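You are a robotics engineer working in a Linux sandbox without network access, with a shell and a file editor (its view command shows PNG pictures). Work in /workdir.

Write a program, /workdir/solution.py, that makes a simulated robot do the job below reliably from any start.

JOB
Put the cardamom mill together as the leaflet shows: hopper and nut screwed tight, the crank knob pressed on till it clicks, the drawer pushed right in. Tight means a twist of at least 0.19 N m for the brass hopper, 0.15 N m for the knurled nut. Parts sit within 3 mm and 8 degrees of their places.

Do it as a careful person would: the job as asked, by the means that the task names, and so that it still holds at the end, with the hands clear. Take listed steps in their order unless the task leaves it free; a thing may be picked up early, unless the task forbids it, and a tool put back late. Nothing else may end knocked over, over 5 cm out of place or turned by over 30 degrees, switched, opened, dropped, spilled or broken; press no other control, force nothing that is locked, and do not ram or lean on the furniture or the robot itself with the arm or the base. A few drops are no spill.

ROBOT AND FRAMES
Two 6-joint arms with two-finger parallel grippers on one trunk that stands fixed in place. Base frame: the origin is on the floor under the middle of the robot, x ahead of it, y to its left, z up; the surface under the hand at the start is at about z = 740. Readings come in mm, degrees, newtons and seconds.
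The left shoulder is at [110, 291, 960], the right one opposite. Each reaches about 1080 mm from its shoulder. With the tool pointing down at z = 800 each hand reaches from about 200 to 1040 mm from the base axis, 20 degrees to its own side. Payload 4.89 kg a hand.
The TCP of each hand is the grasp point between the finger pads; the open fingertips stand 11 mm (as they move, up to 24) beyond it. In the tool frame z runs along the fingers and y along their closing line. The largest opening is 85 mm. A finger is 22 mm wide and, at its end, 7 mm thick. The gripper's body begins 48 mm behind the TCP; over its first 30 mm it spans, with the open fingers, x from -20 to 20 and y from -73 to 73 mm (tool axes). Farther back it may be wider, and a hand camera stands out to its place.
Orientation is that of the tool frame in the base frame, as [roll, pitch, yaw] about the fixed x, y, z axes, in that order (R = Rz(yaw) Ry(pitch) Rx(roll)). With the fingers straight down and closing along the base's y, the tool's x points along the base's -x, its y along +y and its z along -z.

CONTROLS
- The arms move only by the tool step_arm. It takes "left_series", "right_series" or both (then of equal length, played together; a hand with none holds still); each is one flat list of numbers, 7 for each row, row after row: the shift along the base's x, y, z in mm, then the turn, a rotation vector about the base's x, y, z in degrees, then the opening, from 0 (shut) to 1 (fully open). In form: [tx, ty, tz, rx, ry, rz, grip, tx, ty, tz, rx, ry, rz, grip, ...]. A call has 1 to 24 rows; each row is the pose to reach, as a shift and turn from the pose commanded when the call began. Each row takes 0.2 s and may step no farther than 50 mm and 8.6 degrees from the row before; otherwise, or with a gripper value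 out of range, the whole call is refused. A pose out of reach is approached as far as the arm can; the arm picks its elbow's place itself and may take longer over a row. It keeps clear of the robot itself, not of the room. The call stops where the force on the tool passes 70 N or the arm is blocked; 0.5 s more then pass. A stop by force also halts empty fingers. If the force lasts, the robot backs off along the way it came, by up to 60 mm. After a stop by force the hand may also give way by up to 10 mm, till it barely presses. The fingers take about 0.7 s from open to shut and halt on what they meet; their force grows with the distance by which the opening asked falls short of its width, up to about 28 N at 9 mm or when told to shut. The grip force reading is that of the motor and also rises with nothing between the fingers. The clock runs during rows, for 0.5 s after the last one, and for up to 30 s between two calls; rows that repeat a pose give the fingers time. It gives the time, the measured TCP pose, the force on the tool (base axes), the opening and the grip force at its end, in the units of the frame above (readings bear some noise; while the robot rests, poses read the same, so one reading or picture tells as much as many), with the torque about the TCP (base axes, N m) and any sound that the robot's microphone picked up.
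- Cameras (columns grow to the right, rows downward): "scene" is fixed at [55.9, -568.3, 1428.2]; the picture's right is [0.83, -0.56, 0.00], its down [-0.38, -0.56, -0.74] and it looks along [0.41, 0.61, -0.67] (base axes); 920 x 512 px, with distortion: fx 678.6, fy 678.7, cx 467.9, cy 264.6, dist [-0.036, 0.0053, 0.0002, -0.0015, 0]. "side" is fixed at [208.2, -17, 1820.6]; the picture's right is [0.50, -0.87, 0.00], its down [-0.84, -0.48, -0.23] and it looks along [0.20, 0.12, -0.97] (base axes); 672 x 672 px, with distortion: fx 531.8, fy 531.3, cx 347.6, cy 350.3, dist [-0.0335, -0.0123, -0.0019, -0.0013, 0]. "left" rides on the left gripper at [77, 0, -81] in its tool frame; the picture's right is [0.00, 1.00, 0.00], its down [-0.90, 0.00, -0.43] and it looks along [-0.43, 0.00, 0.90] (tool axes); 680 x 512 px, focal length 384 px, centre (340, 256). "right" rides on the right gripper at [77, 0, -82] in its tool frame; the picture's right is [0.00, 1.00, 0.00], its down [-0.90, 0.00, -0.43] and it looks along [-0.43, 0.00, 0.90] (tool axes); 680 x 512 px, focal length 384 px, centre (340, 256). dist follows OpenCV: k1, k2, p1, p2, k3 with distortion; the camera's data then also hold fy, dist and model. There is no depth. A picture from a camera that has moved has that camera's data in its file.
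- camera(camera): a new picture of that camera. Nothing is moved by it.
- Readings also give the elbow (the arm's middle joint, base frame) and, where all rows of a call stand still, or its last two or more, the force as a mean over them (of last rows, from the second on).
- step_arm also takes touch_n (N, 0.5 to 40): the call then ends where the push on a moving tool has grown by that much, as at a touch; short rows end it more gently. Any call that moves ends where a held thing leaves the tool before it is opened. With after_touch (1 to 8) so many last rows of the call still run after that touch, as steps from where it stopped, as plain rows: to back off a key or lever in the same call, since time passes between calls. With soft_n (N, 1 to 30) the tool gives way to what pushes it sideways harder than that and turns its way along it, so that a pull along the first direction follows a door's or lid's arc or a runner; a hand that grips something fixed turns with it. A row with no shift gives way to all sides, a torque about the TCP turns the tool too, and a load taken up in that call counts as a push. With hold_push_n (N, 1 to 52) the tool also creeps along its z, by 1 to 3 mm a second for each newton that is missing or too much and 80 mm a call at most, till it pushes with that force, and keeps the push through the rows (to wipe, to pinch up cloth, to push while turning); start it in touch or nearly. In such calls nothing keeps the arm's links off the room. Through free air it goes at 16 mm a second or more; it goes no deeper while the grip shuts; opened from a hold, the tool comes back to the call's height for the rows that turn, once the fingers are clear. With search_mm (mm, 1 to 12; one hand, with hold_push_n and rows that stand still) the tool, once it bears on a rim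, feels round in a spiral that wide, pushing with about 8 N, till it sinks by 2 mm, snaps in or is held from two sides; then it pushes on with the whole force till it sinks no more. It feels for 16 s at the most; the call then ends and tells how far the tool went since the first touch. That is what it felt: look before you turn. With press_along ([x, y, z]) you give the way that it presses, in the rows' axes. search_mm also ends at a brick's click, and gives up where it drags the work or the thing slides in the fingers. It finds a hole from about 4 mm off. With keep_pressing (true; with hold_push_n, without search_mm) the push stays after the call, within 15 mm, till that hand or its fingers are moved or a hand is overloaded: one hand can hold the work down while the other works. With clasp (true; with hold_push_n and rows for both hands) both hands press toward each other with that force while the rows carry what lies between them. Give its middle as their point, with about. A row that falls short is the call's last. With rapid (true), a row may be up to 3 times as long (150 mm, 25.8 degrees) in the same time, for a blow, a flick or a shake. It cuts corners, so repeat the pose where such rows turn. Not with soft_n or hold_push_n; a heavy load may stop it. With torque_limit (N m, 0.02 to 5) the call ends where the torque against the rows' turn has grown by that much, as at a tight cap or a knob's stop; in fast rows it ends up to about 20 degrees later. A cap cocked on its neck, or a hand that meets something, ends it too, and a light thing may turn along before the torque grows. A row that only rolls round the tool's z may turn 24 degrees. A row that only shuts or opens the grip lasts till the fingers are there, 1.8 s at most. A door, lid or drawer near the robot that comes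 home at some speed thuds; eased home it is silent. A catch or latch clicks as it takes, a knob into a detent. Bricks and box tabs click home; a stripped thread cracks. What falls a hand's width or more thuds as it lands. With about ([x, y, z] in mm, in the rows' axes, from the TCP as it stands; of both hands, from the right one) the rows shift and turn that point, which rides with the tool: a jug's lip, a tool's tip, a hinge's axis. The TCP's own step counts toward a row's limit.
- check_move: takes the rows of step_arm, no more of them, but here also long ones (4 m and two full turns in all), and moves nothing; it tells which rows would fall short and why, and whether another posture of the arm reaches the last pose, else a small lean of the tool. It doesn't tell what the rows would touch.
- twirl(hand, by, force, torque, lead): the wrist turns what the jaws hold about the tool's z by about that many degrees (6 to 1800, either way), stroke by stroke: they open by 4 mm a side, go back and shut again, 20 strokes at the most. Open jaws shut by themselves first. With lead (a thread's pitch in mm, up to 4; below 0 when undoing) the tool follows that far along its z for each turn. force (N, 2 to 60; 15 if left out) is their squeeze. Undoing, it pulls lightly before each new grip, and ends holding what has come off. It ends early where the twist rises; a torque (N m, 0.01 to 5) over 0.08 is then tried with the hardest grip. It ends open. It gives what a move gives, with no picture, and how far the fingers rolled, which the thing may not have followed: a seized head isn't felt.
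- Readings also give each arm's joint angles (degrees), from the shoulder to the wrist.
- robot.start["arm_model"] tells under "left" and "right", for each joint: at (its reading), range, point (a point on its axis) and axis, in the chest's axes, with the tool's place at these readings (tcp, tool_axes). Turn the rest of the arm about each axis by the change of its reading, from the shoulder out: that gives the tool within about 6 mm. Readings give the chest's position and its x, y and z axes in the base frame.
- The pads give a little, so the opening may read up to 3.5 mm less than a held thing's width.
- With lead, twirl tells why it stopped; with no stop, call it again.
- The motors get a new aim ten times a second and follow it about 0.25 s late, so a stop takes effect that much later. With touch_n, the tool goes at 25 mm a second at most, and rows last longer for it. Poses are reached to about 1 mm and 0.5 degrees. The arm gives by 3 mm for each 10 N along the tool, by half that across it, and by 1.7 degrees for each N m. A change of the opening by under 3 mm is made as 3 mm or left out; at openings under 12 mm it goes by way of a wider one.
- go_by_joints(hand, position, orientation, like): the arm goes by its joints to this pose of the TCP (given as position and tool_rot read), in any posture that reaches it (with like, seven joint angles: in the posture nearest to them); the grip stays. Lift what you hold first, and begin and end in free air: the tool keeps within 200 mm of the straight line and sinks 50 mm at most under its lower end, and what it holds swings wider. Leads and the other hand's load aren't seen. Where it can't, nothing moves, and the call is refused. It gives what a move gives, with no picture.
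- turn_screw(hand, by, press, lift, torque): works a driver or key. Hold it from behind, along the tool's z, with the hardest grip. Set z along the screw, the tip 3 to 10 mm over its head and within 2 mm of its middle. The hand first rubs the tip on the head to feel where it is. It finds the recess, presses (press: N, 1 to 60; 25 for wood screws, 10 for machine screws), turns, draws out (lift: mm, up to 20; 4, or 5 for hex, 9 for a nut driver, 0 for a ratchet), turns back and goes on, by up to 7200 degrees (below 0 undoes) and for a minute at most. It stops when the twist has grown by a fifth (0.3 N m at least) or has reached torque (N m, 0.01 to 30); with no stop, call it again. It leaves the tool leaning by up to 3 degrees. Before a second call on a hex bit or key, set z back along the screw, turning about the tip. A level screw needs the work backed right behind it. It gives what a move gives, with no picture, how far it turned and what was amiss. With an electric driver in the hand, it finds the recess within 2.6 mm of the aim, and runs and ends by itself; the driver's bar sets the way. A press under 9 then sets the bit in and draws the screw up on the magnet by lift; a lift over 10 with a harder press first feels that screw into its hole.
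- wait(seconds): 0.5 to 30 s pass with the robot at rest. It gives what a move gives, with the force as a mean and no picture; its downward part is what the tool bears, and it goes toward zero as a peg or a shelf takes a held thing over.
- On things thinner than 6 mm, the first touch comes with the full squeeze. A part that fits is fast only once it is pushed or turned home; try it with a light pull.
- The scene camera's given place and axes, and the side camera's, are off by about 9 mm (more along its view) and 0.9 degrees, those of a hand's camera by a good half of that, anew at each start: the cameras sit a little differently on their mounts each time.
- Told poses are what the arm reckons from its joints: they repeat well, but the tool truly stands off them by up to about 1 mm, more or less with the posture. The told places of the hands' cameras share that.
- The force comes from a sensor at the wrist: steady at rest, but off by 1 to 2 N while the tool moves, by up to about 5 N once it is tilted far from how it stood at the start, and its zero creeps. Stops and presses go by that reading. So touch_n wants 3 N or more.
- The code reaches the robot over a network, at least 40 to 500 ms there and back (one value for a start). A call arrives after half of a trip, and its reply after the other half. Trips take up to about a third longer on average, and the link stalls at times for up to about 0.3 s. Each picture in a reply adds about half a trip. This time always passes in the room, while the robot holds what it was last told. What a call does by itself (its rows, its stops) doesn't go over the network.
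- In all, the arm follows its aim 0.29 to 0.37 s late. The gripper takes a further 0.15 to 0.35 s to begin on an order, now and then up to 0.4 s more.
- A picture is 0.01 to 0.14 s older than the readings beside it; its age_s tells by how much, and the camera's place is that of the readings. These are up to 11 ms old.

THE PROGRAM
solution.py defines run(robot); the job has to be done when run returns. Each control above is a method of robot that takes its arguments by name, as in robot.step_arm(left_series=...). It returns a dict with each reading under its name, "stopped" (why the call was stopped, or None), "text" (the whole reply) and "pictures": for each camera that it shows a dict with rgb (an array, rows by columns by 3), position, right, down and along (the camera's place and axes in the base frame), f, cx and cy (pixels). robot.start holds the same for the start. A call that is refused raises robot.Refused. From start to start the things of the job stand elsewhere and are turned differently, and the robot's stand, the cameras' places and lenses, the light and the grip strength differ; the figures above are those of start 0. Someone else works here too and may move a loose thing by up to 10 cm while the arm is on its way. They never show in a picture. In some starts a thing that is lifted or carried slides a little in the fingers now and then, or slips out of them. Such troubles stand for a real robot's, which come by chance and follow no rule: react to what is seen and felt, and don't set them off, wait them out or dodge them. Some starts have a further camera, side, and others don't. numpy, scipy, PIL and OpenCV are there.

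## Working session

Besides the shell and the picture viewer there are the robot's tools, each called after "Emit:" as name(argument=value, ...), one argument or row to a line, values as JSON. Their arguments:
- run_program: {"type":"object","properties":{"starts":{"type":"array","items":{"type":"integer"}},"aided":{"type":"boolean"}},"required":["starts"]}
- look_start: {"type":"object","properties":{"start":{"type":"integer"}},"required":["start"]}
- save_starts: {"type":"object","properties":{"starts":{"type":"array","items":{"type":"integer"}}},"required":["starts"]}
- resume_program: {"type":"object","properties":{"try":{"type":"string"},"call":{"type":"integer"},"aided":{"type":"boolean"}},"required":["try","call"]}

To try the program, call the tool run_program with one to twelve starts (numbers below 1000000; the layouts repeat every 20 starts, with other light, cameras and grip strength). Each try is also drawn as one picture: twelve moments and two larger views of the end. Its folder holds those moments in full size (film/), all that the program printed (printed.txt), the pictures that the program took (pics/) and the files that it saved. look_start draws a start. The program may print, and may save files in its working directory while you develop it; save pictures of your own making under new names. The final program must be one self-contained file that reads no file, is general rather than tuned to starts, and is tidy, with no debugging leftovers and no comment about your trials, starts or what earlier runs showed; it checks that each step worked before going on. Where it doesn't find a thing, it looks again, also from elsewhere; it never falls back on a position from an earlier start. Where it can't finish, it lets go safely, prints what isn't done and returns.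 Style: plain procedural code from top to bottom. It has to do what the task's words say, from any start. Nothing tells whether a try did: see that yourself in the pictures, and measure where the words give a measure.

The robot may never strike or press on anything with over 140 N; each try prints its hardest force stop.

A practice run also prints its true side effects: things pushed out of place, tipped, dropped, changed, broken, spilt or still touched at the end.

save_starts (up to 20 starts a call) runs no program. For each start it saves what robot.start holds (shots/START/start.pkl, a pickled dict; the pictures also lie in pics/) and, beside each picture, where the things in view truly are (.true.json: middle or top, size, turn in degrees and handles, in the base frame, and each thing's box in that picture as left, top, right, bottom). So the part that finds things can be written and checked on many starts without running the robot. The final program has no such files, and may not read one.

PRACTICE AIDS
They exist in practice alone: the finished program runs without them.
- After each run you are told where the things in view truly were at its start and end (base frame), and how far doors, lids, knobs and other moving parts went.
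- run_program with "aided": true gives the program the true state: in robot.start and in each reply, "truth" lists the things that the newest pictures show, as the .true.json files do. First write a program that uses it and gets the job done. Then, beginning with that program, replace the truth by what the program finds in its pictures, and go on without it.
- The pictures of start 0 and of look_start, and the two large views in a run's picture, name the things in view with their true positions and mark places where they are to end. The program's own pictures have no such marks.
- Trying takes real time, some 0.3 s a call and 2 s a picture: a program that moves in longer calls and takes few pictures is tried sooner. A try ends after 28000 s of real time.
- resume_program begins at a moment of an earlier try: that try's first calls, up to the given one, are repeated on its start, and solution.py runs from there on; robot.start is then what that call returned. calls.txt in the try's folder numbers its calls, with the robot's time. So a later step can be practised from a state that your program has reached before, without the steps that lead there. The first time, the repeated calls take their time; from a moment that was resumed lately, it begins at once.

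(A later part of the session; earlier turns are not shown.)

Emit:
run_program(
  starts=[182,196,200,201,203,205,206,209,211,212,218,219],
)

```text
start 182: the program ran to its end; ended at 1168 s after 494 calls; force stops 0; side effects: none; picture: runs/037_start182/film.png
truly, at the start (base frame, mm): mill cabinet middle [535.0, 23.0, 783.0], turned 10.0 degrees; mill shaft middle [550.0, -148.0, 815.0], turned -93.0 degrees; cone burr middle [416.0, -297.0, 751.0], turned 172.0 degrees; ring burr middle [556.0, 267.0, 761.0], turned -165.0 degrees; bearing ring middle [404.0, 233.0, 757.0], turned -78.0 degrees; hopper lid middle [407.0, 431.0, 745.0], turned -5.0 degrees; crank arm middle [614.0, -249.0, 757.0], turned -51.0 degrees; thick washer middle [400.0, -140.0, 760.0], turned -93.0 degrees; mill drawer middle [326.0, 363.0, 767.0], turned 1.0 degrees; brass hopper middle [565.0, 396.0, 776.0], turned -20.0 degrees; knurled nut middle [452.0, -144.0, 757.0], turned -137.0 degrees; crank knob middle [471.0, -228.0, 767.0], turned 87.0 degrees; draining board middle [438.0, -184.0, 753.0], turned -93.0 degrees; bamboo board middle [455.0, 285.0, 745.0], turned -90.0 degrees; leaflet middle [787.0, 45.0, 873.0], turned -89.0 degrees
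truly, at the end (base frame, mm): mill cabinet middle [535.0, 25.0, 783.0], turned 2.0 degrees; mill shaft middle [536.0, 25.0, 861.0], turned 175.0 degrees; cone burr middle [535.0, 25.0, 829.0], turned 2.0 degrees; ring burr middle [534.0, 26.0, 827.0], turned -178.0 degrees; bearing ring middle [536.0, 25.0, 875.0], turned 0.0 degrees; hopper lid middle [536.0, 25.0, 887.0], turned 9.0 degrees; crank arm middle [571.0, 27.0, 911.0], turned 3.0 degrees; thick washer middle [537.0, 26.0, 914.0], turned -133.0 degrees; mill drawer middle [536.0, 10.0, 771.0], turned 3.0 degrees; brass hopper middle [535.0, 25.0, 845.0], turned -13.0 degrees; knurled nut middle [537.0, 25.0, 923.0], turned -126.0 degrees; crank knob middle [607.0, 29.0, 922.0], turned -49.0 degrees
lid: the lid isn't where it was
The mill is put together.

start 196: the program ran to its end; ended at 1028 s after 418 calls; force stops 0; side effects: none; picture: runs/037_start196/film.png
truly, at the start (base frame, mm): mill cabinet middle [538.0, -111.0, 783.0], turned -54.0 degrees; mill shaft middle [565.0, -283.0, 815.0], turned -90.0 degrees; cone burr middle [379.0, -441.0, 753.0], turned 129.0 degrees; ring burr middle [589.0, 101.0, 761.0], turned 156.0 degrees; bearing ring middle [475.0, 87.0, 757.0], turned -90.0 degrees; hopper lid middle [353.0, 212.0, 755.0], turned 2.0 degrees; crank arm middle [573.0, -426.0, 758.0], turned 164.0 degrees; thick washer middle [415.0, -283.0, 760.0], turned -90.0 degrees; mill drawer middle [351.0, 74.0, 767.0], turned 69.0 degrees; brass hopper middle [538.0, 241.0, 777.0], turned -18.0 degrees; knurled nut middle [492.0, -268.0, 757.0], turned -97.0 degrees; crank knob middle [419.0, -387.0, 763.0], turned -121.0 degrees; bamboo board middle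 [455.0, 135.0, 745.0], turned -90.0 degrees; draining board middle [455.0, -325.0, 753.0], turned -90.0 degrees; leaflet middle [801.0, -167.0, 873.0], turned -82.0 degrees
truly, at the end (base frame, mm): mill cabinet middle [540.0, -111.0, 783.0], turned -66.0 degrees; mill shaft middle [540.0, -111.0, 861.0], turned -164.0 degrees; cone burr middle [539.0, -111.0, 829.0], turned 25.0 degrees; ring burr middle [539.0, -111.0, 827.0], turned 115.0 degrees; bearing ring middle [540.0, -111.0, 875.0], turned -68.0 degrees; hopper lid middle [540.0, -110.0, 887.0], turned 28.0 degrees; crank arm middle [554.0, -143.0, 912.0], turned -66.0 degrees; thick washer middle [540.0, -111.0, 914.0], turned 153.0 degrees; mill drawer middle [526.0, -116.0, 771.0], turned -66.0 degrees; brass hopper middle [540.0, -111.0, 845.0], turned 10.0 degrees; knurled nut middle [540.0, -112.0, 923.0], turned -170.0 degrees; crank knob middle [568.0, -175.0, 923.0], turned 62.0 degrees
The mill is put together.

start 200: the program ran to its end; ended at 941 s after 421 calls; force stops 0; side effects: none; picture: runs/037_start200/film.png
truly, at the start (base frame, mm): mill cabinet middle [482.0, 92.0, 783.0], turned -84.0 degrees; mill shaft middle [515.0, -83.0, 815.0], turned -90.0 degrees; cone burr middle [578.0, -221.0, 753.0], turned -50.0 degrees; ring burr middle [544.0, 286.0, 761.0], turned -132.0 degrees; bearing ring middle [438.0, 275.0, 757.0], turned -95.0 degrees; hopper lid middle [304.0, 429.0, 755.0], turned -54.0 degrees; crank arm middle [368.0, -220.0, 760.0], turned 47.0 degrees; thick washer middle [365.0, -83.0, 760.0], turned -90.0 degrees; mill drawer middle [268.0, 311.0, 767.0], turned 116.0 degrees; brass hopper middle [508.0, 477.0, 769.0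], turned -60.0 degrees; knurled nut middle [429.0, -100.0, 757.0], turned 13.0 degrees; crank knob middle [440.0, -167.0, 767.0], turned 90.0 degrees; bamboo board middle [405.0, 335.0, 745.0], turned -90.0 degrees; draining board middle [405.0, -125.0, 753.0], turned -90.0 degrees; leaflet middle [721.0, 98.0, 873.0], turned -83.0 degrees
truly, at the end (base frame, mm): mill cabinet middle [482.0, 92.0, 783.0], turned -92.0 degrees; mill shaft middle [482.0, 92.0, 861.0], turned 171.0 degrees; cone burr middle [482.0, 93.0, 829.0], turned 179.0 degrees; ring burr middle [482.0, 93.0, 827.0], turned 87.0 degrees; bearing ring middle [482.0, 93.0, 875.0], turned -92.0 degrees; hopper lid middle [482.0, 93.0, 887.0], turned -11.0 degrees; crank arm middle [480.0, 58.0, 912.0], turned -93.0 degrees; thick washer middle [482.0, 92.0, 914.0], turned 113.0 degrees; mill drawer middle [467.0, 92.0, 771.0], turned -92.0 degrees; brass hopper middle [482.0, 92.0, 845.0], turned -42.0 degrees; knurled nut middle [482.0, 92.0, 923.0], turned -123.0 degrees; crank knob middle [479.0, 22.0, 923.0], turned -177.0 degrees
The mill is put together.

start 201: the program ran to its end; ended at 1068 s after 473 calls; force stops 0; side effects: none; picture: runs/037_start201/film.png
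truly, at the start (base frame, mm): mill cabinet middle [484.0, 44.0, 783.0], turned 174.0 degrees; mill shaft middle [515.0, -133.0, 815.0], turned -90.0 degrees; cone burr middle [389.0, -239.0, 763.0], turned -95.0 degrees; ring burr middle [516.0, 254.0, 761.0], turned 93.0 degrees; bearing ring middle [416.0, 233.0, 757.0], turned -91.0 degrees; hopper lid middle [406.0, 314.0, 755.0], turned -22.0 degrees; crank arm middle [304.0, -279.0, 759.0], turned -126.0 degrees; thick washer middle [365.0, -133.0, 760.0], turned -90.0 degrees; mill drawer middle [276.0, 206.0, 767.0], turned 72.0 degrees; brass hopper middle [502.0, 325.0, 779.0], turned 89.0 degrees; knurled nut middle [412.0, -142.0, 757.0], turned -155.0 degrees; crank knob middle [400.0, -284.0, 753.0], turned 180.0 degrees; leaflet middle [718.0, 124.0, 873.0], turned -101.0 degrees; draining board middle [405.0, -175.0, 753.0], turned -90.0 degrees
truly, at the end (base frame, mm): mill cabinet middle [484.0, 42.0, 783.0], turned 167.0 degrees; mill shaft middle [483.0, 42.0, 861.0], turned -21.0 degrees; cone burr middle [483.0, 42.0, 829.0], turned 33.0 degrees; ring burr middle [484.0, 43.0, 827.0], turned -14.0 degrees; bearing ring middle [483.0, 42.0, 875.0], turned 167.0 degrees; hopper lid middle [484.0, 42.0, 887.0], turned 22.0 degrees; crank arm middle [449.0, 50.0, 911.0], turned 166.0 degrees; thick washer middle [482.0, 42.0, 914.0], turned 27.0 degrees; brass hopper middle [484.0, 42.0, 845.0], turned 116.0 degrees; knurled nut middle [482.0, 42.0, 923.0], turned -13.0 degrees; crank knob middle [414.0, 59.0, 922.0], turned 6.0 degrees
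bearing ring: the bearing ring isn't where it was
The mill is put together.

start 203: the program ran to its end; ended at 1059 s after 495 calls; force stops 0; side effects: none; picture: runs/037_start203/film.png
truly, at the start (base frame, mm): mill cabinet middle [677.0, -21.0, 783.0], turned 67.0 degrees; mill shaft middle [715.0, -183.0, 815.0], turned -90.0 degrees; cone burr middle [705.0, -352.0, 753.0], turned 105.0 degrees; ring burr middle [714.0, 188.0, 761.0], turned -88.0 degrees; bearing ring middle [642.0, 213.0, 757.0], turned 7.0 degrees; hopper lid middle [607.0, 314.0, 755.0], turned -13.0 degrees; crank arm middle [515.0, -324.0, 752.0], turned 1.0 degrees; thick washer middle [565.0, -183.0, 760.0], turned -90.0 degrees; mill drawer middle [487.0, 222.0, 767.0], turned 151.0 degrees; brass hopper middle [712.0, 281.0, 779.0], turned 92.0 degrees; knurled nut middle [566.0, -251.0, 757.0], turned -50.0 degrees; crank knob middle [643.0, -321.0, 758.0], turned -86.0 degrees; bamboo board middle [608.0, 233.0, 745.0], turned -88.0 degrees; draining board middle [605.0, -225.0, 753.0], turned -90.0 degrees; leaflet middle [948.0, 36.0, 873.0], turned -102.0 degrees
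truly, at the end (base frame, mm): mill cabinet middle [677.0, -22.0, 783.0], turned 34.0 degrees; mill shaft middle [678.0, -21.0, 861.0], turned 27.0 degrees; cone burr middle [678.0, -22.0, 829.0], turned 96.0 degrees; ring burr middle [677.0, -22.0, 827.0], turned -146.0 degrees; bearing ring middle [678.0, -22.0, 875.0], turned 33.0 degrees; hopper lid middle [678.0, -22.0, 887.0], turned 14.0 degrees; crank arm middle [707.0, -2.0, 912.0], turned 35.0 degrees; thick washer middle [678.0, -21.0, 914.0], turned -124.0 degrees; mill drawer middle [686.0, -34.0, 771.0], turned 34.0 degrees; brass hopper middle [677.0, -22.0, 845.0], turned 140.0 degrees; knurled nut middle [679.0, -21.0, 923.0], turned -72.0 degrees; crank knob middle [736.0, 18.0, 923.0], turned -177.0 degrees
The mill is put together.

start 205: the program ran to its end; ended at 1364 s after 607 calls; force stops 0; side effects: none; picture: runs/037_start205/film.png
truly, at the start (base frame, mm): mill cabinet middle [533.0, -39.0, 783.0], turned -62.0 degrees; mill shaft middle [565.0, -233.0, 815.0], turned -90.0 degrees; cone burr middle [414.0, -383.0, 753.0], turned -131.0 degrees; ring burr middle [662.0, 225.0, 751.0], turned -5.0 degrees; bearing ring middle [467.0, 162.0, 757.0], turned 173.0 degrees; hopper lid middle [347.0, 250.0, 755.0], turned -59.0 degrees; crank arm middle [529.0, -389.0, 758.0], turned 98.0 degrees; thick washer middle [415.0, -233.0, 760.0], turned -90.0 degrees; mill drawer middle [323.0, 117.0, 767.0], turned -96.0 degrees; brass hopper middle [551.0, 332.0, 769.0], turned -49.0 degrees; knurled nut middle [490.0, -233.0, 757.0], turned 90.0 degrees; crank knob middle [474.0, -339.0, 763.0], turned -60.0 degrees; draining board middle [455.0, -275.0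, 753.0], turned -90.0 degrees; leaflet middle [758.0, -38.0, 873.0], turned -91.0 degrees; bamboo board middle [452.0, 187.0, 745.0], turned -85.0 degrees
truly, at the end (base frame, mm): mill cabinet middle [534.0, -39.0, 783.0], turned -76.0 degrees; mill shaft middle [534.0, -40.0, 861.0], turned -173.0 degrees; cone burr middle [534.0, -39.0, 829.0], turned 134.0 degrees; ring burr middle [534.0, -39.0, 827.0], turned -77.0 degrees; bearing ring middle [534.0, -39.0, 875.0], turned -79.0 degrees; hopper lid middle [535.0, -40.0, 887.0], turned -58.0 degrees; crank arm middle [543.0, -74.0, 911.0], turned -76.0 degrees; thick washer middle [535.0, -41.0, 914.0], turned 107.0 degrees; mill drawer middle [519.0, -43.0, 771.0], turned -76.0 degrees; brass hopper middle [534.0, -39.0, 845.0], turned -21.0 degrees; knurled nut middle [535.0, -41.0, 923.0], turned -29.0 degrees; crank knob middle [552.0, -109.0, 922.0], turned 147.0 degrees
lid: the lid slipped out
drawer: the drawer slipped out
drawer: there is no way to take the drawer as it lies
drawer: there is no way to take the drawer as it lies
The mill is put together.

start 206: the program ran to its end; ended at 1287 s after 581 calls; force stops 0; side effects: none; picture: runs/037_start206/film.png
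truly, at the start (base frame, mm): mill cabinet middle [604.0, -51.0, 783.0], turned -87.0 degrees; mill shaft middle [615.0, -183.0, 815.0], turned -90.0 degrees; cone burr middle [542.0, -323.0, 753.0], turned -2.0 degrees; ring burr middle [700.0, 323.0, 751.0], turned 135.0 degrees; bearing ring middle [489.0, 204.0, 757.0], turned 82.0 degrees; hopper lid middle [415.0, 342.0, 753.0], turned -53.0 degrees; crank arm middle [477.0, -339.0, 758.0], turned -103.0 degrees; thick washer middle [465.0, -183.0, 760.0], turned -90.0 degrees; mill drawer middle [388.0, 218.0, 767.0], turned 95.0 degrees; brass hopper middle [569.0, 351.0, 774.0], turned -81.0 degrees; knurled nut middle [512.0, -214.0, 757.0], turned -19.0 degrees; crank knob middle [540.0, -267.0, 767.0], turned 90.0 degrees; draining board middle [505.0, -225.0, 753.0], turned -90.0 degrees; bamboo board middle [495.0, 232.0, 745.0], turned -95.0 degrees; leaflet middle [806.0, -32.0, 873.0], turned -90.0 degrees
truly, at the end (base frame, mm): mill cabinet middle [605.0, -51.0, 783.0], turned -101.0 degrees; mill shaft middle [605.0, -52.0, 861.0], turned 161.0 degrees; cone burr middle [605.0, -52.0, 829.0], turned 169.0 degrees; ring burr middle [605.0, -51.0, 827.0], turned 80.0 degrees; bearing ring middle [605.0, -52.0, 875.0], turned 78.0 degrees; hopper lid middle [606.0, -52.0, 887.0], turned -3.0 degrees; crank arm middle [599.0, -86.0, 911.0], turned -101.0 degrees; thick washer middle [606.0, -53.0, 914.0], turned 116.0 degrees; mill drawer middle [590.0, -48.0, 771.0], turned -101.0 degrees; brass hopper middle [605.0, -51.0, 845.0], turned -45.0 degrees; knurled nut middle [605.0, -53.0, 923.0], turned -133.0 degrees; crank knob middle [592.0, -122.0, 922.0], turned -161.0 degrees
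shaft: the shaft slipped out
ring burr: the ring burr isn't where it was
lid: the lid slipped out
The mill is put together.

start 209: the program ran to its end; ended at 1215 s after 595 calls; force stops 0; side effects: none; picture: runs/037_start209/film.png
truly, at the start (base frame, mm): mill cabinet middle [598.0, -5.0, 783.0], turned -65.0 degrees; mill shaft middle [615.0, -183.0, 815.0], turned -90.0 degrees; cone burr middle [583.0, -271.0, 763.0], turned -124.0 degrees; ring burr middle [684.0, 266.0, 751.0], turned -90.0 degrees; bearing ring middle [553.0, 176.0, 757.0], turned -69.0 degrees; hopper lid middle [580.0, 378.0, 745.0], turned 93.0 degrees; crank arm middle [503.0, -305.0, 762.0], turned -84.0 degrees; thick washer middle [465.0, -183.0, 760.0], turned -90.0 degrees; mill drawer middle [398.0, 225.0, 767.0], turned 57.0 degrees; brass hopper middle [610.0, 280.0, 779.0], turned 90.0 degrees; knurled nut middle [527.0, -224.0, 757.0], turned 168.0 degrees; crank knob middle [554.0, -339.0, 753.0], turned -90.0 degrees; draining board middle [505.0, -225.0, 753.0], turned -90.0 degrees; leaflet middle [855.0, -22.0, 873.0], turned -82.0 degrees; bamboo board middle [505.0, 235.0, 745.0], turned -90.0 degrees
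truly, at the end (base frame, mm): mill cabinet middle [601.0, -3.0, 783.0], turned -65.0 degrees; mill shaft middle [601.0, -3.0, 861.0], turned -73.0 degrees; cone burr middle [601.0, -3.0, 829.0], turned 115.0 degrees; ring burr middle [601.0, -3.0, 827.0], turned 116.0 degrees; bearing ring middle [601.0, -3.0, 875.0], turned -63.0 degrees; hopper lid middle [601.0, -3.0, 887.0], turned 92.0 degrees; crank arm middle [616.0, -34.0, 912.0], turned -65.0 degrees; thick washer middle [601.0, -3.0, 914.0], turned 127.0 degrees; mill drawer middle [588.0, -10.0, 771.0], turned -65.0 degrees; brass hopper middle [601.0, -3.0, 845.0], turned 161.0 degrees; knurled nut middle [601.0, -4.0, 923.0], turned 46.0 degrees; crank knob middle [631.0, -67.0, 923.0], turned 89.0 degrees
knob: the knob slipped out
knob: the knob slipped out
knob: the knob slipped out
The mill is put together.

start 211: the program ran to its end; ended at 1091 s after 484 calls; force stops 0; side effects: none; picture: runs/037_start211/film.png
truly, at the start (base frame, mm): mill cabinet middle [475.0, -41.0, 783.0], turned -33.0 degrees; mill shaft middle [515.0, -233.0, 815.0], turned -90.0 degrees; cone burr middle [445.0, -381.0, 753.0], turned 26.0 degrees; ring burr middle [541.0, 166.0, 761.0], turned 41.0 degrees; bearing ring middle [425.0, 137.0, 757.0], turned -90.0 degrees; hopper lid middle [371.0, 356.0, 745.0], turned -14.0 degrees; crank arm middle [379.0, -384.0, 758.0], turned -77.0 degrees; thick washer middle [365.0, -233.0, 760.0], turned -90.0 degrees; mill drawer middle [304.0, 182.0, 767.0], turned 28.0 degrees; brass hopper middle [481.0, 320.0, 769.0], turned 161.0 degrees; knurled nut middle [440.0, -233.0, 757.0], turned 90.0 degrees; crank knob middle [440.0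, -317.0, 767.0], turned 90.0 degrees; leaflet middle [709.0, 22.0, 873.0], turned -96.0 degrees; bamboo board middle [405.0, 185.0, 745.0], turned -90.0 degrees; draining board middle [405.0, -275.0, 753.0], turned -90.0 degrees
truly, at the end (base frame, mm): mill cabinet middle [476.0, -41.0, 783.0], turned -40.0 degrees; mill shaft middle [477.0, -41.0, 861.0], turned -137.0 degrees; cone burr middle [476.0, -41.0, 829.0], turned -72.0 degrees; ring burr middle [475.0, -41.0, 827.0], turned -41.0 degrees; bearing ring middle [476.0, -41.0, 875.0], turned -45.0 degrees; hopper lid middle [476.0, -41.0, 887.0], turned -34.0 degrees; crank arm middle [503.0, -64.0, 911.0], turned -41.0 degrees; thick washer middle [477.0, -42.0, 914.0], turned 178.0 degrees; mill drawer middle [466.0, -52.0, 771.0], turned -40.0 degrees; brass hopper middle [476.0, -41.0, 845.0], turned -165.0 degrees; knurled nut middle [477.0, -42.0, 923.0], turned 8.0 degrees; crank knob middle [531.0, -88.0, 922.0], turned -65.0 degrees
The mill is put together.

start 212: the program ran to its end; ended at 1113 s after 518 calls; force stops 0; side effects: none; picture: runs/037_start212/film.png
truly, at the start (base frame, mm): mill cabinet middle [725.0, 7.0, 783.0], turned 173.0 degrees; mill shaft middle [715.0, -183.0, 815.0], turned -90.0 degrees; cone burr middle [485.0, -324.0, 753.0], turned 164.0 degrees; ring burr middle [718.0, 175.0, 761.0], turned 76.0 degrees; bearing ring middle [623.0, 186.0, 757.0], turned -90.0 degrees; hopper lid middle [621.0, 348.0, 751.0], turned -92.0 degrees; crank arm middle [772.0, -327.0, 752.0], turned 2.0 degrees; thick washer middle [565.0, -183.0, 760.0], turned -90.0 degrees; mill drawer middle [503.0, 168.0, 767.0], turned -4.0 degrees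; brass hopper middle [708.0, 279.0, 779.0], turned 90.0 degrees; knurled nut middle [605.0, -259.0, 757.0], turned 9.0 degrees; crank knob middle [611.0, -338.0, 753.0], turned -154.0 degrees; draining board middle [605.0, -225.0, 753.0], turned -90.0 degrees; bamboo board middle [603.0, 234.0, 745.0], turned -90.0 degrees; leaflet middle [955.0, 6.0, 873.0], turned -100.0 degrees
truly, at the end (base frame, mm): mill cabinet middle [725.0, 7.0, 783.0], turned 173.0 degrees; mill shaft middle [724.0, 7.0, 861.0], turned 166.0 degrees; cone burr middle [725.0, 7.0, 829.0], turned -76.0 degrees; ring burr middle [725.0, 8.0, 827.0], turned -7.0 degrees; bearing ring middle [725.0, 7.0, 875.0], turned -20.0 degrees; hopper lid middle [725.0, 7.0, 887.0], turned -46.0 degrees; crank arm middle [690.0, 11.0, 911.0], turned 173.0 degrees; thick washer middle [723.0, 7.0, 914.0], turned 15.0 degrees; mill drawer middle [727.0, 22.0, 771.0], turned 174.0 degrees; brass hopper middle [725.0, 7.0, 845.0], turned 160.0 degrees; knurled nut middle [724.0, 7.0, 923.0], turned 159.0 degrees; crank knob middle [654.0, 16.0, 922.0], turned -44.0 degrees
The mill is put together.

start 218: the program ran to its end; ended at 1257 s after 527 calls; force stops 0; side effects: none; picture: runs/037_start218/film.png
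truly, at the start (base frame, mm): mill cabinet middle [449.0, -59.0, 783.0], turned -85.0 degrees; mill shaft middle [515.0, -233.0, 815.0], turned -90.0 degrees; cone burr middle [369.0, -386.0, 752.0], turned -26.0 degrees; ring burr middle [565.0, 155.0, 758.0], turned 55.0 degrees; bearing ring middle [425.0, 137.0, 757.0], turned -90.0 degrees; hopper lid middle [416.0, 286.0, 753.0], turned 80.0 degrees; crank arm middle [539.0, -322.0, 762.0], turned 47.0 degrees; thick washer middle [365.0, -233.0, 760.0], turned -90.0 degrees; mill drawer middle [280.0, 157.0, 767.0], turned 25.0 degrees; brass hopper middle [510.0, 230.0, 779.0], turned 90.0 degrees; knurled nut middle [454.0, -275.0, 757.0], turned -1.0 degrees; crank knob middle [428.0, -390.0, 753.0], turned -31.0 degrees; leaflet middle [734.0, -152.0, 873.0], turned -84.0 degrees; draining board middle [405.0, -275.0, 753.0], turned -90.0 degrees; bamboo board middle [405.0, 185.0, 745.0], turned -90.0 degrees
truly, at the end (base frame, mm): mill cabinet middle [450.0, -60.0, 783.0], turned -100.0 degrees; mill shaft middle [450.0, -60.0, 861.0], turned 164.0 degrees; cone burr middle [450.0, -60.0, 829.0], turned 155.0 degrees; ring burr middle [450.0, -60.0, 827.0], turned 79.0 degrees; bearing ring middle [450.0, -60.0, 875.0], turned -96.0 degrees; hopper lid middle [450.0, -60.0, 887.0], turned 162.0 degrees; crank arm middle [444.0, -95.0, 911.0], turned -99.0 degrees; thick washer middle [450.0, -61.0, 914.0], turned 119.0 degrees; mill drawer middle [435.0, -58.0, 771.0], turned -100.0 degrees; brass hopper middle [450.0, -60.0, 845.0], turned 116.0 degrees; knurled nut middle [450.0, -61.0, 923.0], turned -105.0 degrees; crank knob middle [439.0, -130.0, 922.0], turned 60.0 degrees
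lid: the lid slipped out
The mill is put together.

start 219: the program ran to its end; ended at 2007 s after 735 calls; force stops 0; side effects: none; picture: runs/037_start219/film.png
truly, at the start (base frame, mm): mill cabinet middle [759.0, -30.0, 783.0], turned 9.0 degrees; mill shaft middle [843.0, -188.0, 815.0], turned -93.0 degrees; cone burr middle [802.0, -361.0, 753.0], turned -112.0 degrees; ring burr middle [830.0, 194.0, 761.0], turned 113.0 degrees; bearing ring middle [543.0, 140.0, 755.0], turned 155.0 degrees; hopper lid middle [686.0, 389.0, 745.0], turned 94.0 degrees; crank arm middle [619.0, -361.0, 752.0], turned -22.0 degrees; thick washer middle [693.0, -181.0, 760.0], turned -93.0 degrees; mill drawer middle [662.0, 195.0, 767.0], turned -106.0 degrees; brass hopper middle [810.0, 308.0, 779.0], turned -44.0 degrees; knurled nut middle [738.0, -172.0, 757.0], turned -73.0 degrees; crank knob middle [800.0, -301.0, 763.0], turned -95.0 degrees; bamboo board middle [695.0, 232.0, 745.0], turned -92.0 degrees; draining board middle [731.0, -225.0, 753.0], turned -93.0 degrees
truly, at the end (base frame, mm): mill cabinet middle [759.0, -30.0, 783.0], turned -1.0 degrees; mill shaft middle [760.0, -31.0, 861.0], turned -99.0 degrees; cone burr middle [759.0, -31.0, 829.0], turned -150.0 degrees; ring burr middle [759.0, -31.0, 827.0], turned 180.0 degrees; bearing ring middle [759.0, -31.0, 875.0], turned 179.0 degrees; hopper lid middle [759.0, -30.0, 887.0], turned 120.0 degrees; crank arm middle [794.0, -32.0, 912.0], turned -2.0 degrees; thick washer middle [760.0, -30.0, 914.0], turned -175.0 degrees; mill drawer middle [646.0, 108.0, 772.0], turned 102.0 degrees; brass hopper middle [759.0, -30.0, 845.0], turned 7.0 degrees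; knurled nut middle [760.0, -31.0, 923.0], turned -88.0 degrees; crank knob middle [830.0, -33.0, 923.0], turned 108.0 degrees
drawer: the drawer slipped out
drawer: the drawer isn't found
drawer: the drawer isn't found
drawer: the drawer isn't found
drawer: the drawer isn't found
drawer: the drawer isn't found
drawer: the drawer isn't found
drawer: the drawer isn't found
drawer: the drawer isn't found
drawer: the drawer isn't found
drawer: the drawer isn't found
drawer: the drawer isn't found
Not done: drawer, last check of the crank
```

```bash
cd /workdir && ls && ls -d */037* 2>/dev/null | head -20
```

```text
bad1.pkl
bad2.pkl
bad3.pkl
bad7.pkl
build.py
cal.py
cal20.pkl
cal20b.pkl
chk.py
ck_cone.pkl
ck_crank.pkl
ck_crank_down.pkl
ck_drawer.pkl
ck_drawer2.pkl
ck_fork.pkl
ck_hopper_on.pkl
ck_knob.pkl
ck_lid.pkl
ck_nut.pkl
ck_nut_on.pkl
ck_ring.pkl
ck_shaft.pkl
dev.py
devhooks.py
dims.py
doc.txt
droptest.py
ed.py
geo.py
lib0.py
m0.py
mont.py
mount0.pkl
o0.txt
o1.txt
o2.txt
p31.py
p32.py
p33.py
p34.py
p35.py
p36.py
p37.py
p38.py
p39.py
p40.py
p41.py
p42.py
p43.py
p44.py
p45.py
p46.py
p47.py
p48.py
p49.py
p50.py
p51.py
p52.py
pics
places0.pkl
places1.pkl
places10.pkl
places11.pkl
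places12.pkl
places13.pkl
places14.pkl
places15.pkl
places16.pkl
places17.pkl
places18.pkl
places19.pkl
places2.pkl
places3.pkl
places4.pkl
places5.pkl
places6.pkl
places7.pkl
places8.pkl
places9.pkl
runs
shots
show.py
solution.py
src
src_027
src_028
src_030
src_032
src_033
src_034
src_035
src_036
src_old
start0
sumlog.py
t1.py
t10.py
t11.py
t11b.py
t12.py
t13.py
t14.py
t15.py
t16.py
t17.py
t18.py
t19.py
t2.py
t20.py
t21.py
t22.py
t23.py
t24.py
t25.py
t26.py
t27.py
t28.py
t29.py
t3.py
t30.py
t31.py
t32.py
t33.py
t34.py
t35.py
t36.py
t37.py
t4.py
t5.py
t6.py
t7.py
t8.py
t9.py
tru.py
v
x0.py
x1.py
x10.py
x11.py
x12.py
x13.py
x2.py
x3.py
x4.py
x5.py
x6.py
x7.py
x8.py
x9.py
y1.py
runs/037_start182
runs/037_start196
runs/037_start200
runs/037_start201
runs/037_start203
runs/037_start205
runs/037_start206
runs/037_start209
runs/037_start211
runs/037_start212
runs/037_start218
runs/037_start219
```

```bash
cd /workdir; ls runs/037_start219 | head -30; ls runs/037_start219 | wc -l; cat runs/037_start219/printed.txt | tail -30; cat sumlog.py; cat show.py; cat t23.py
```

```text
calls.txt
film
film.png
log.txt
pics
printed.txt
solution.py
v001_right_survey.pkl
v002_right_survey.pkl
v003_right_survey.pkl
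v004_right_survey.pkl
v005_right_survey.pkl
v006_right_survey.pkl
v007_left_survey.pkl
v008_left_survey.pkl
v009_left_survey.pkl
v010_left_survey.pkl
v011_left_survey.pkl
v012_left_survey.pkl
v013_left_survey.pkl
v014_left_survey.pkl
v015_left_survey.pkl
v016_right_cabinet.pkl
v017_left_cabinet.pkl
v018_right_shaft_pick.pkl
v019_right_shaft_pick.pkl
v020_right_shaft_pick.pkl
v021_right_shaft_put.pkl
v022_right_shaft_inspect.pkl
v023_right_shaft_inspect.pkl
225
drawer: the drawer slipped out
drawer: the drawer isn't found
drawer: the drawer isn't found
drawer: the drawer isn't found
drawer: the drawer isn't found
drawer: the drawer isn't found
drawer: the drawer isn't found
drawer: the drawer isn't found
drawer: the drawer isn't found
drawer: the drawer isn't found
drawer: the drawer isn't found
drawer: the drawer isn't found
Not done: drawer, last check of the crank
"""usage: sumlog.py dir... : compact summary of the logs"""
import sys,re
for d in sys.argv[1:]:
    L=open(d+'/log.txt').read().splitlines()
    print('#####',d,L[-1][:20])
    out=[];pecks=0;cur=''
    for l in L:
        m=re.match(r'\[(\d+) v(\d+) c(\d+)\] (.*)',l)
        if not m: continue
        t,v,c,r=m.groups();w=r.split()
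        if w[0]=='==':
            if w[1]=='survey': out.append(f'\n  <survey {t}>')
            elif 'pick' in w: out.append(f'\n  {t} v{v} {w[1]}:')
            elif 'turn' in w or w[1]=='cabinet': out.append(f'\n  {t} v{v} {w[1]}:')
        elif w[0]=='route': out.append(('L' if 'left' in r else 'R')+('' if 'True' in r else '(stage)'))
        elif w[0]=='close': out.append('c'+w[-3][1:])
        elif w[0]=='held': out.append('h'+'/'.join(x[1:] for x in re.findall(r'\] (\d\.\d\d)',r)))
        elif w[0]=='peck': out.append(('z' if '] 3 z' in r else '>')+re.search(r'z (\S+)',r).group(1))
        elif w[0]=='inspect': out.append('far'+w[-3]+'('+w[-1][1:]+')')
        elif w[0]=='TROUBLE': out.append(f'\n   !!! {t} v{v} '+r[8:])
        elif w[0]=='call' and 'twist at the wrist rose' not in r: out.append('{'+r.strip()[5:150]+'}')
        elif w[0]=='slide': out.append('y'+re.findall(r'-?[\d.]+',r)[1])
        elif w[0] in('touched','check','shift'): out.append('{'+r[:130]+'}')
        elif w[0]=='crank' and w[1]=='off': out.append('off'+' '.join(w[3:]))
        elif w[0]=='cabinet' and 'moved' in w and float(w[w.index('moved')-1])<0.55: out.append('cab'+w[w.index('moved')-1])
    print(' '.join(out))
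"""usage: show.py dir name nums... : overlay of places[name] (or held) in those views -> /tmp/o.png"""
import sys
from dev import *
d,name=sys.argv[1:3];nums=[int(x) for x in sys.argv[3:]]
ims=[]
for v in views(d,nums=nums):
    if name=='full': ims.append(v['rgb']);continue
    P=dict(v['places']);P.update({n:v['tool']@h for hand,(n,h) in v['held'].items() if hand==v['hand']})
    items=[(SHAPES[name],P[name])]
    ims+= [overlay(v,items,half=max(45,SHAPES[name]['reach']*1.2),dots=k) for k in (0,1)]
tile(ims,4 if name!='full' else 2,'/tmp/o.png')
"""search in a later survey: t23.py dir name firstview surveys"""
from dev import *
import sys
d,name=sys.argv[1:3];name=name.replace('_',' ')
QUIET[0]=1
V0=views(d,nums=range(1,13));state['grey'].clear()
V13=views(d,nums=[13,14]);P0=V13[0]['places'];SHAPES['leaflet']=V13[0]['leaflet']
for h in HANDS: calibrate(h,[v for v in V0 if v['hand']==h])
state['first']=V0,P0;QUIET[0]=0
for i,n0 in enumerate(map(int,sys.argv[3:])):
    t0=time.time();V=views(d,nums=range(n0,n0+12));places.clear();places.update(V[0]['places']);places.pop(name,None);mounted.clear();mounted.update(V[0]['mounted'])
    layer=edge_layers(V,V0)
    for s in (2,4):
        state['surveys']=s
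        print('##',name,n0,s,end=' ');search(name,V,layer,np.add([0,10,18],TABLE));print('  %.0fs'%(time.time()-t0),flush=True)
    if os.environ.get('AT'):
        at=np.array(eval(os.environ['AT']))
        for only in (True,False):
            C=candidates(name,(0,90),functools.partial(layer,only_new=only),np.add([0,10,18],TABLE),200)
            for k,p in enumerate(C):
                if norm((apply(p,SHAPES[name]['middle'])-at)[:2])<9: print(only,k,apply(p,SHAPES[name]['middle']),ps(p),fit(SHAPES[name],p,seeing(V,p,SHAPES[name]),(4,4,3,10,10,10))[1])
```

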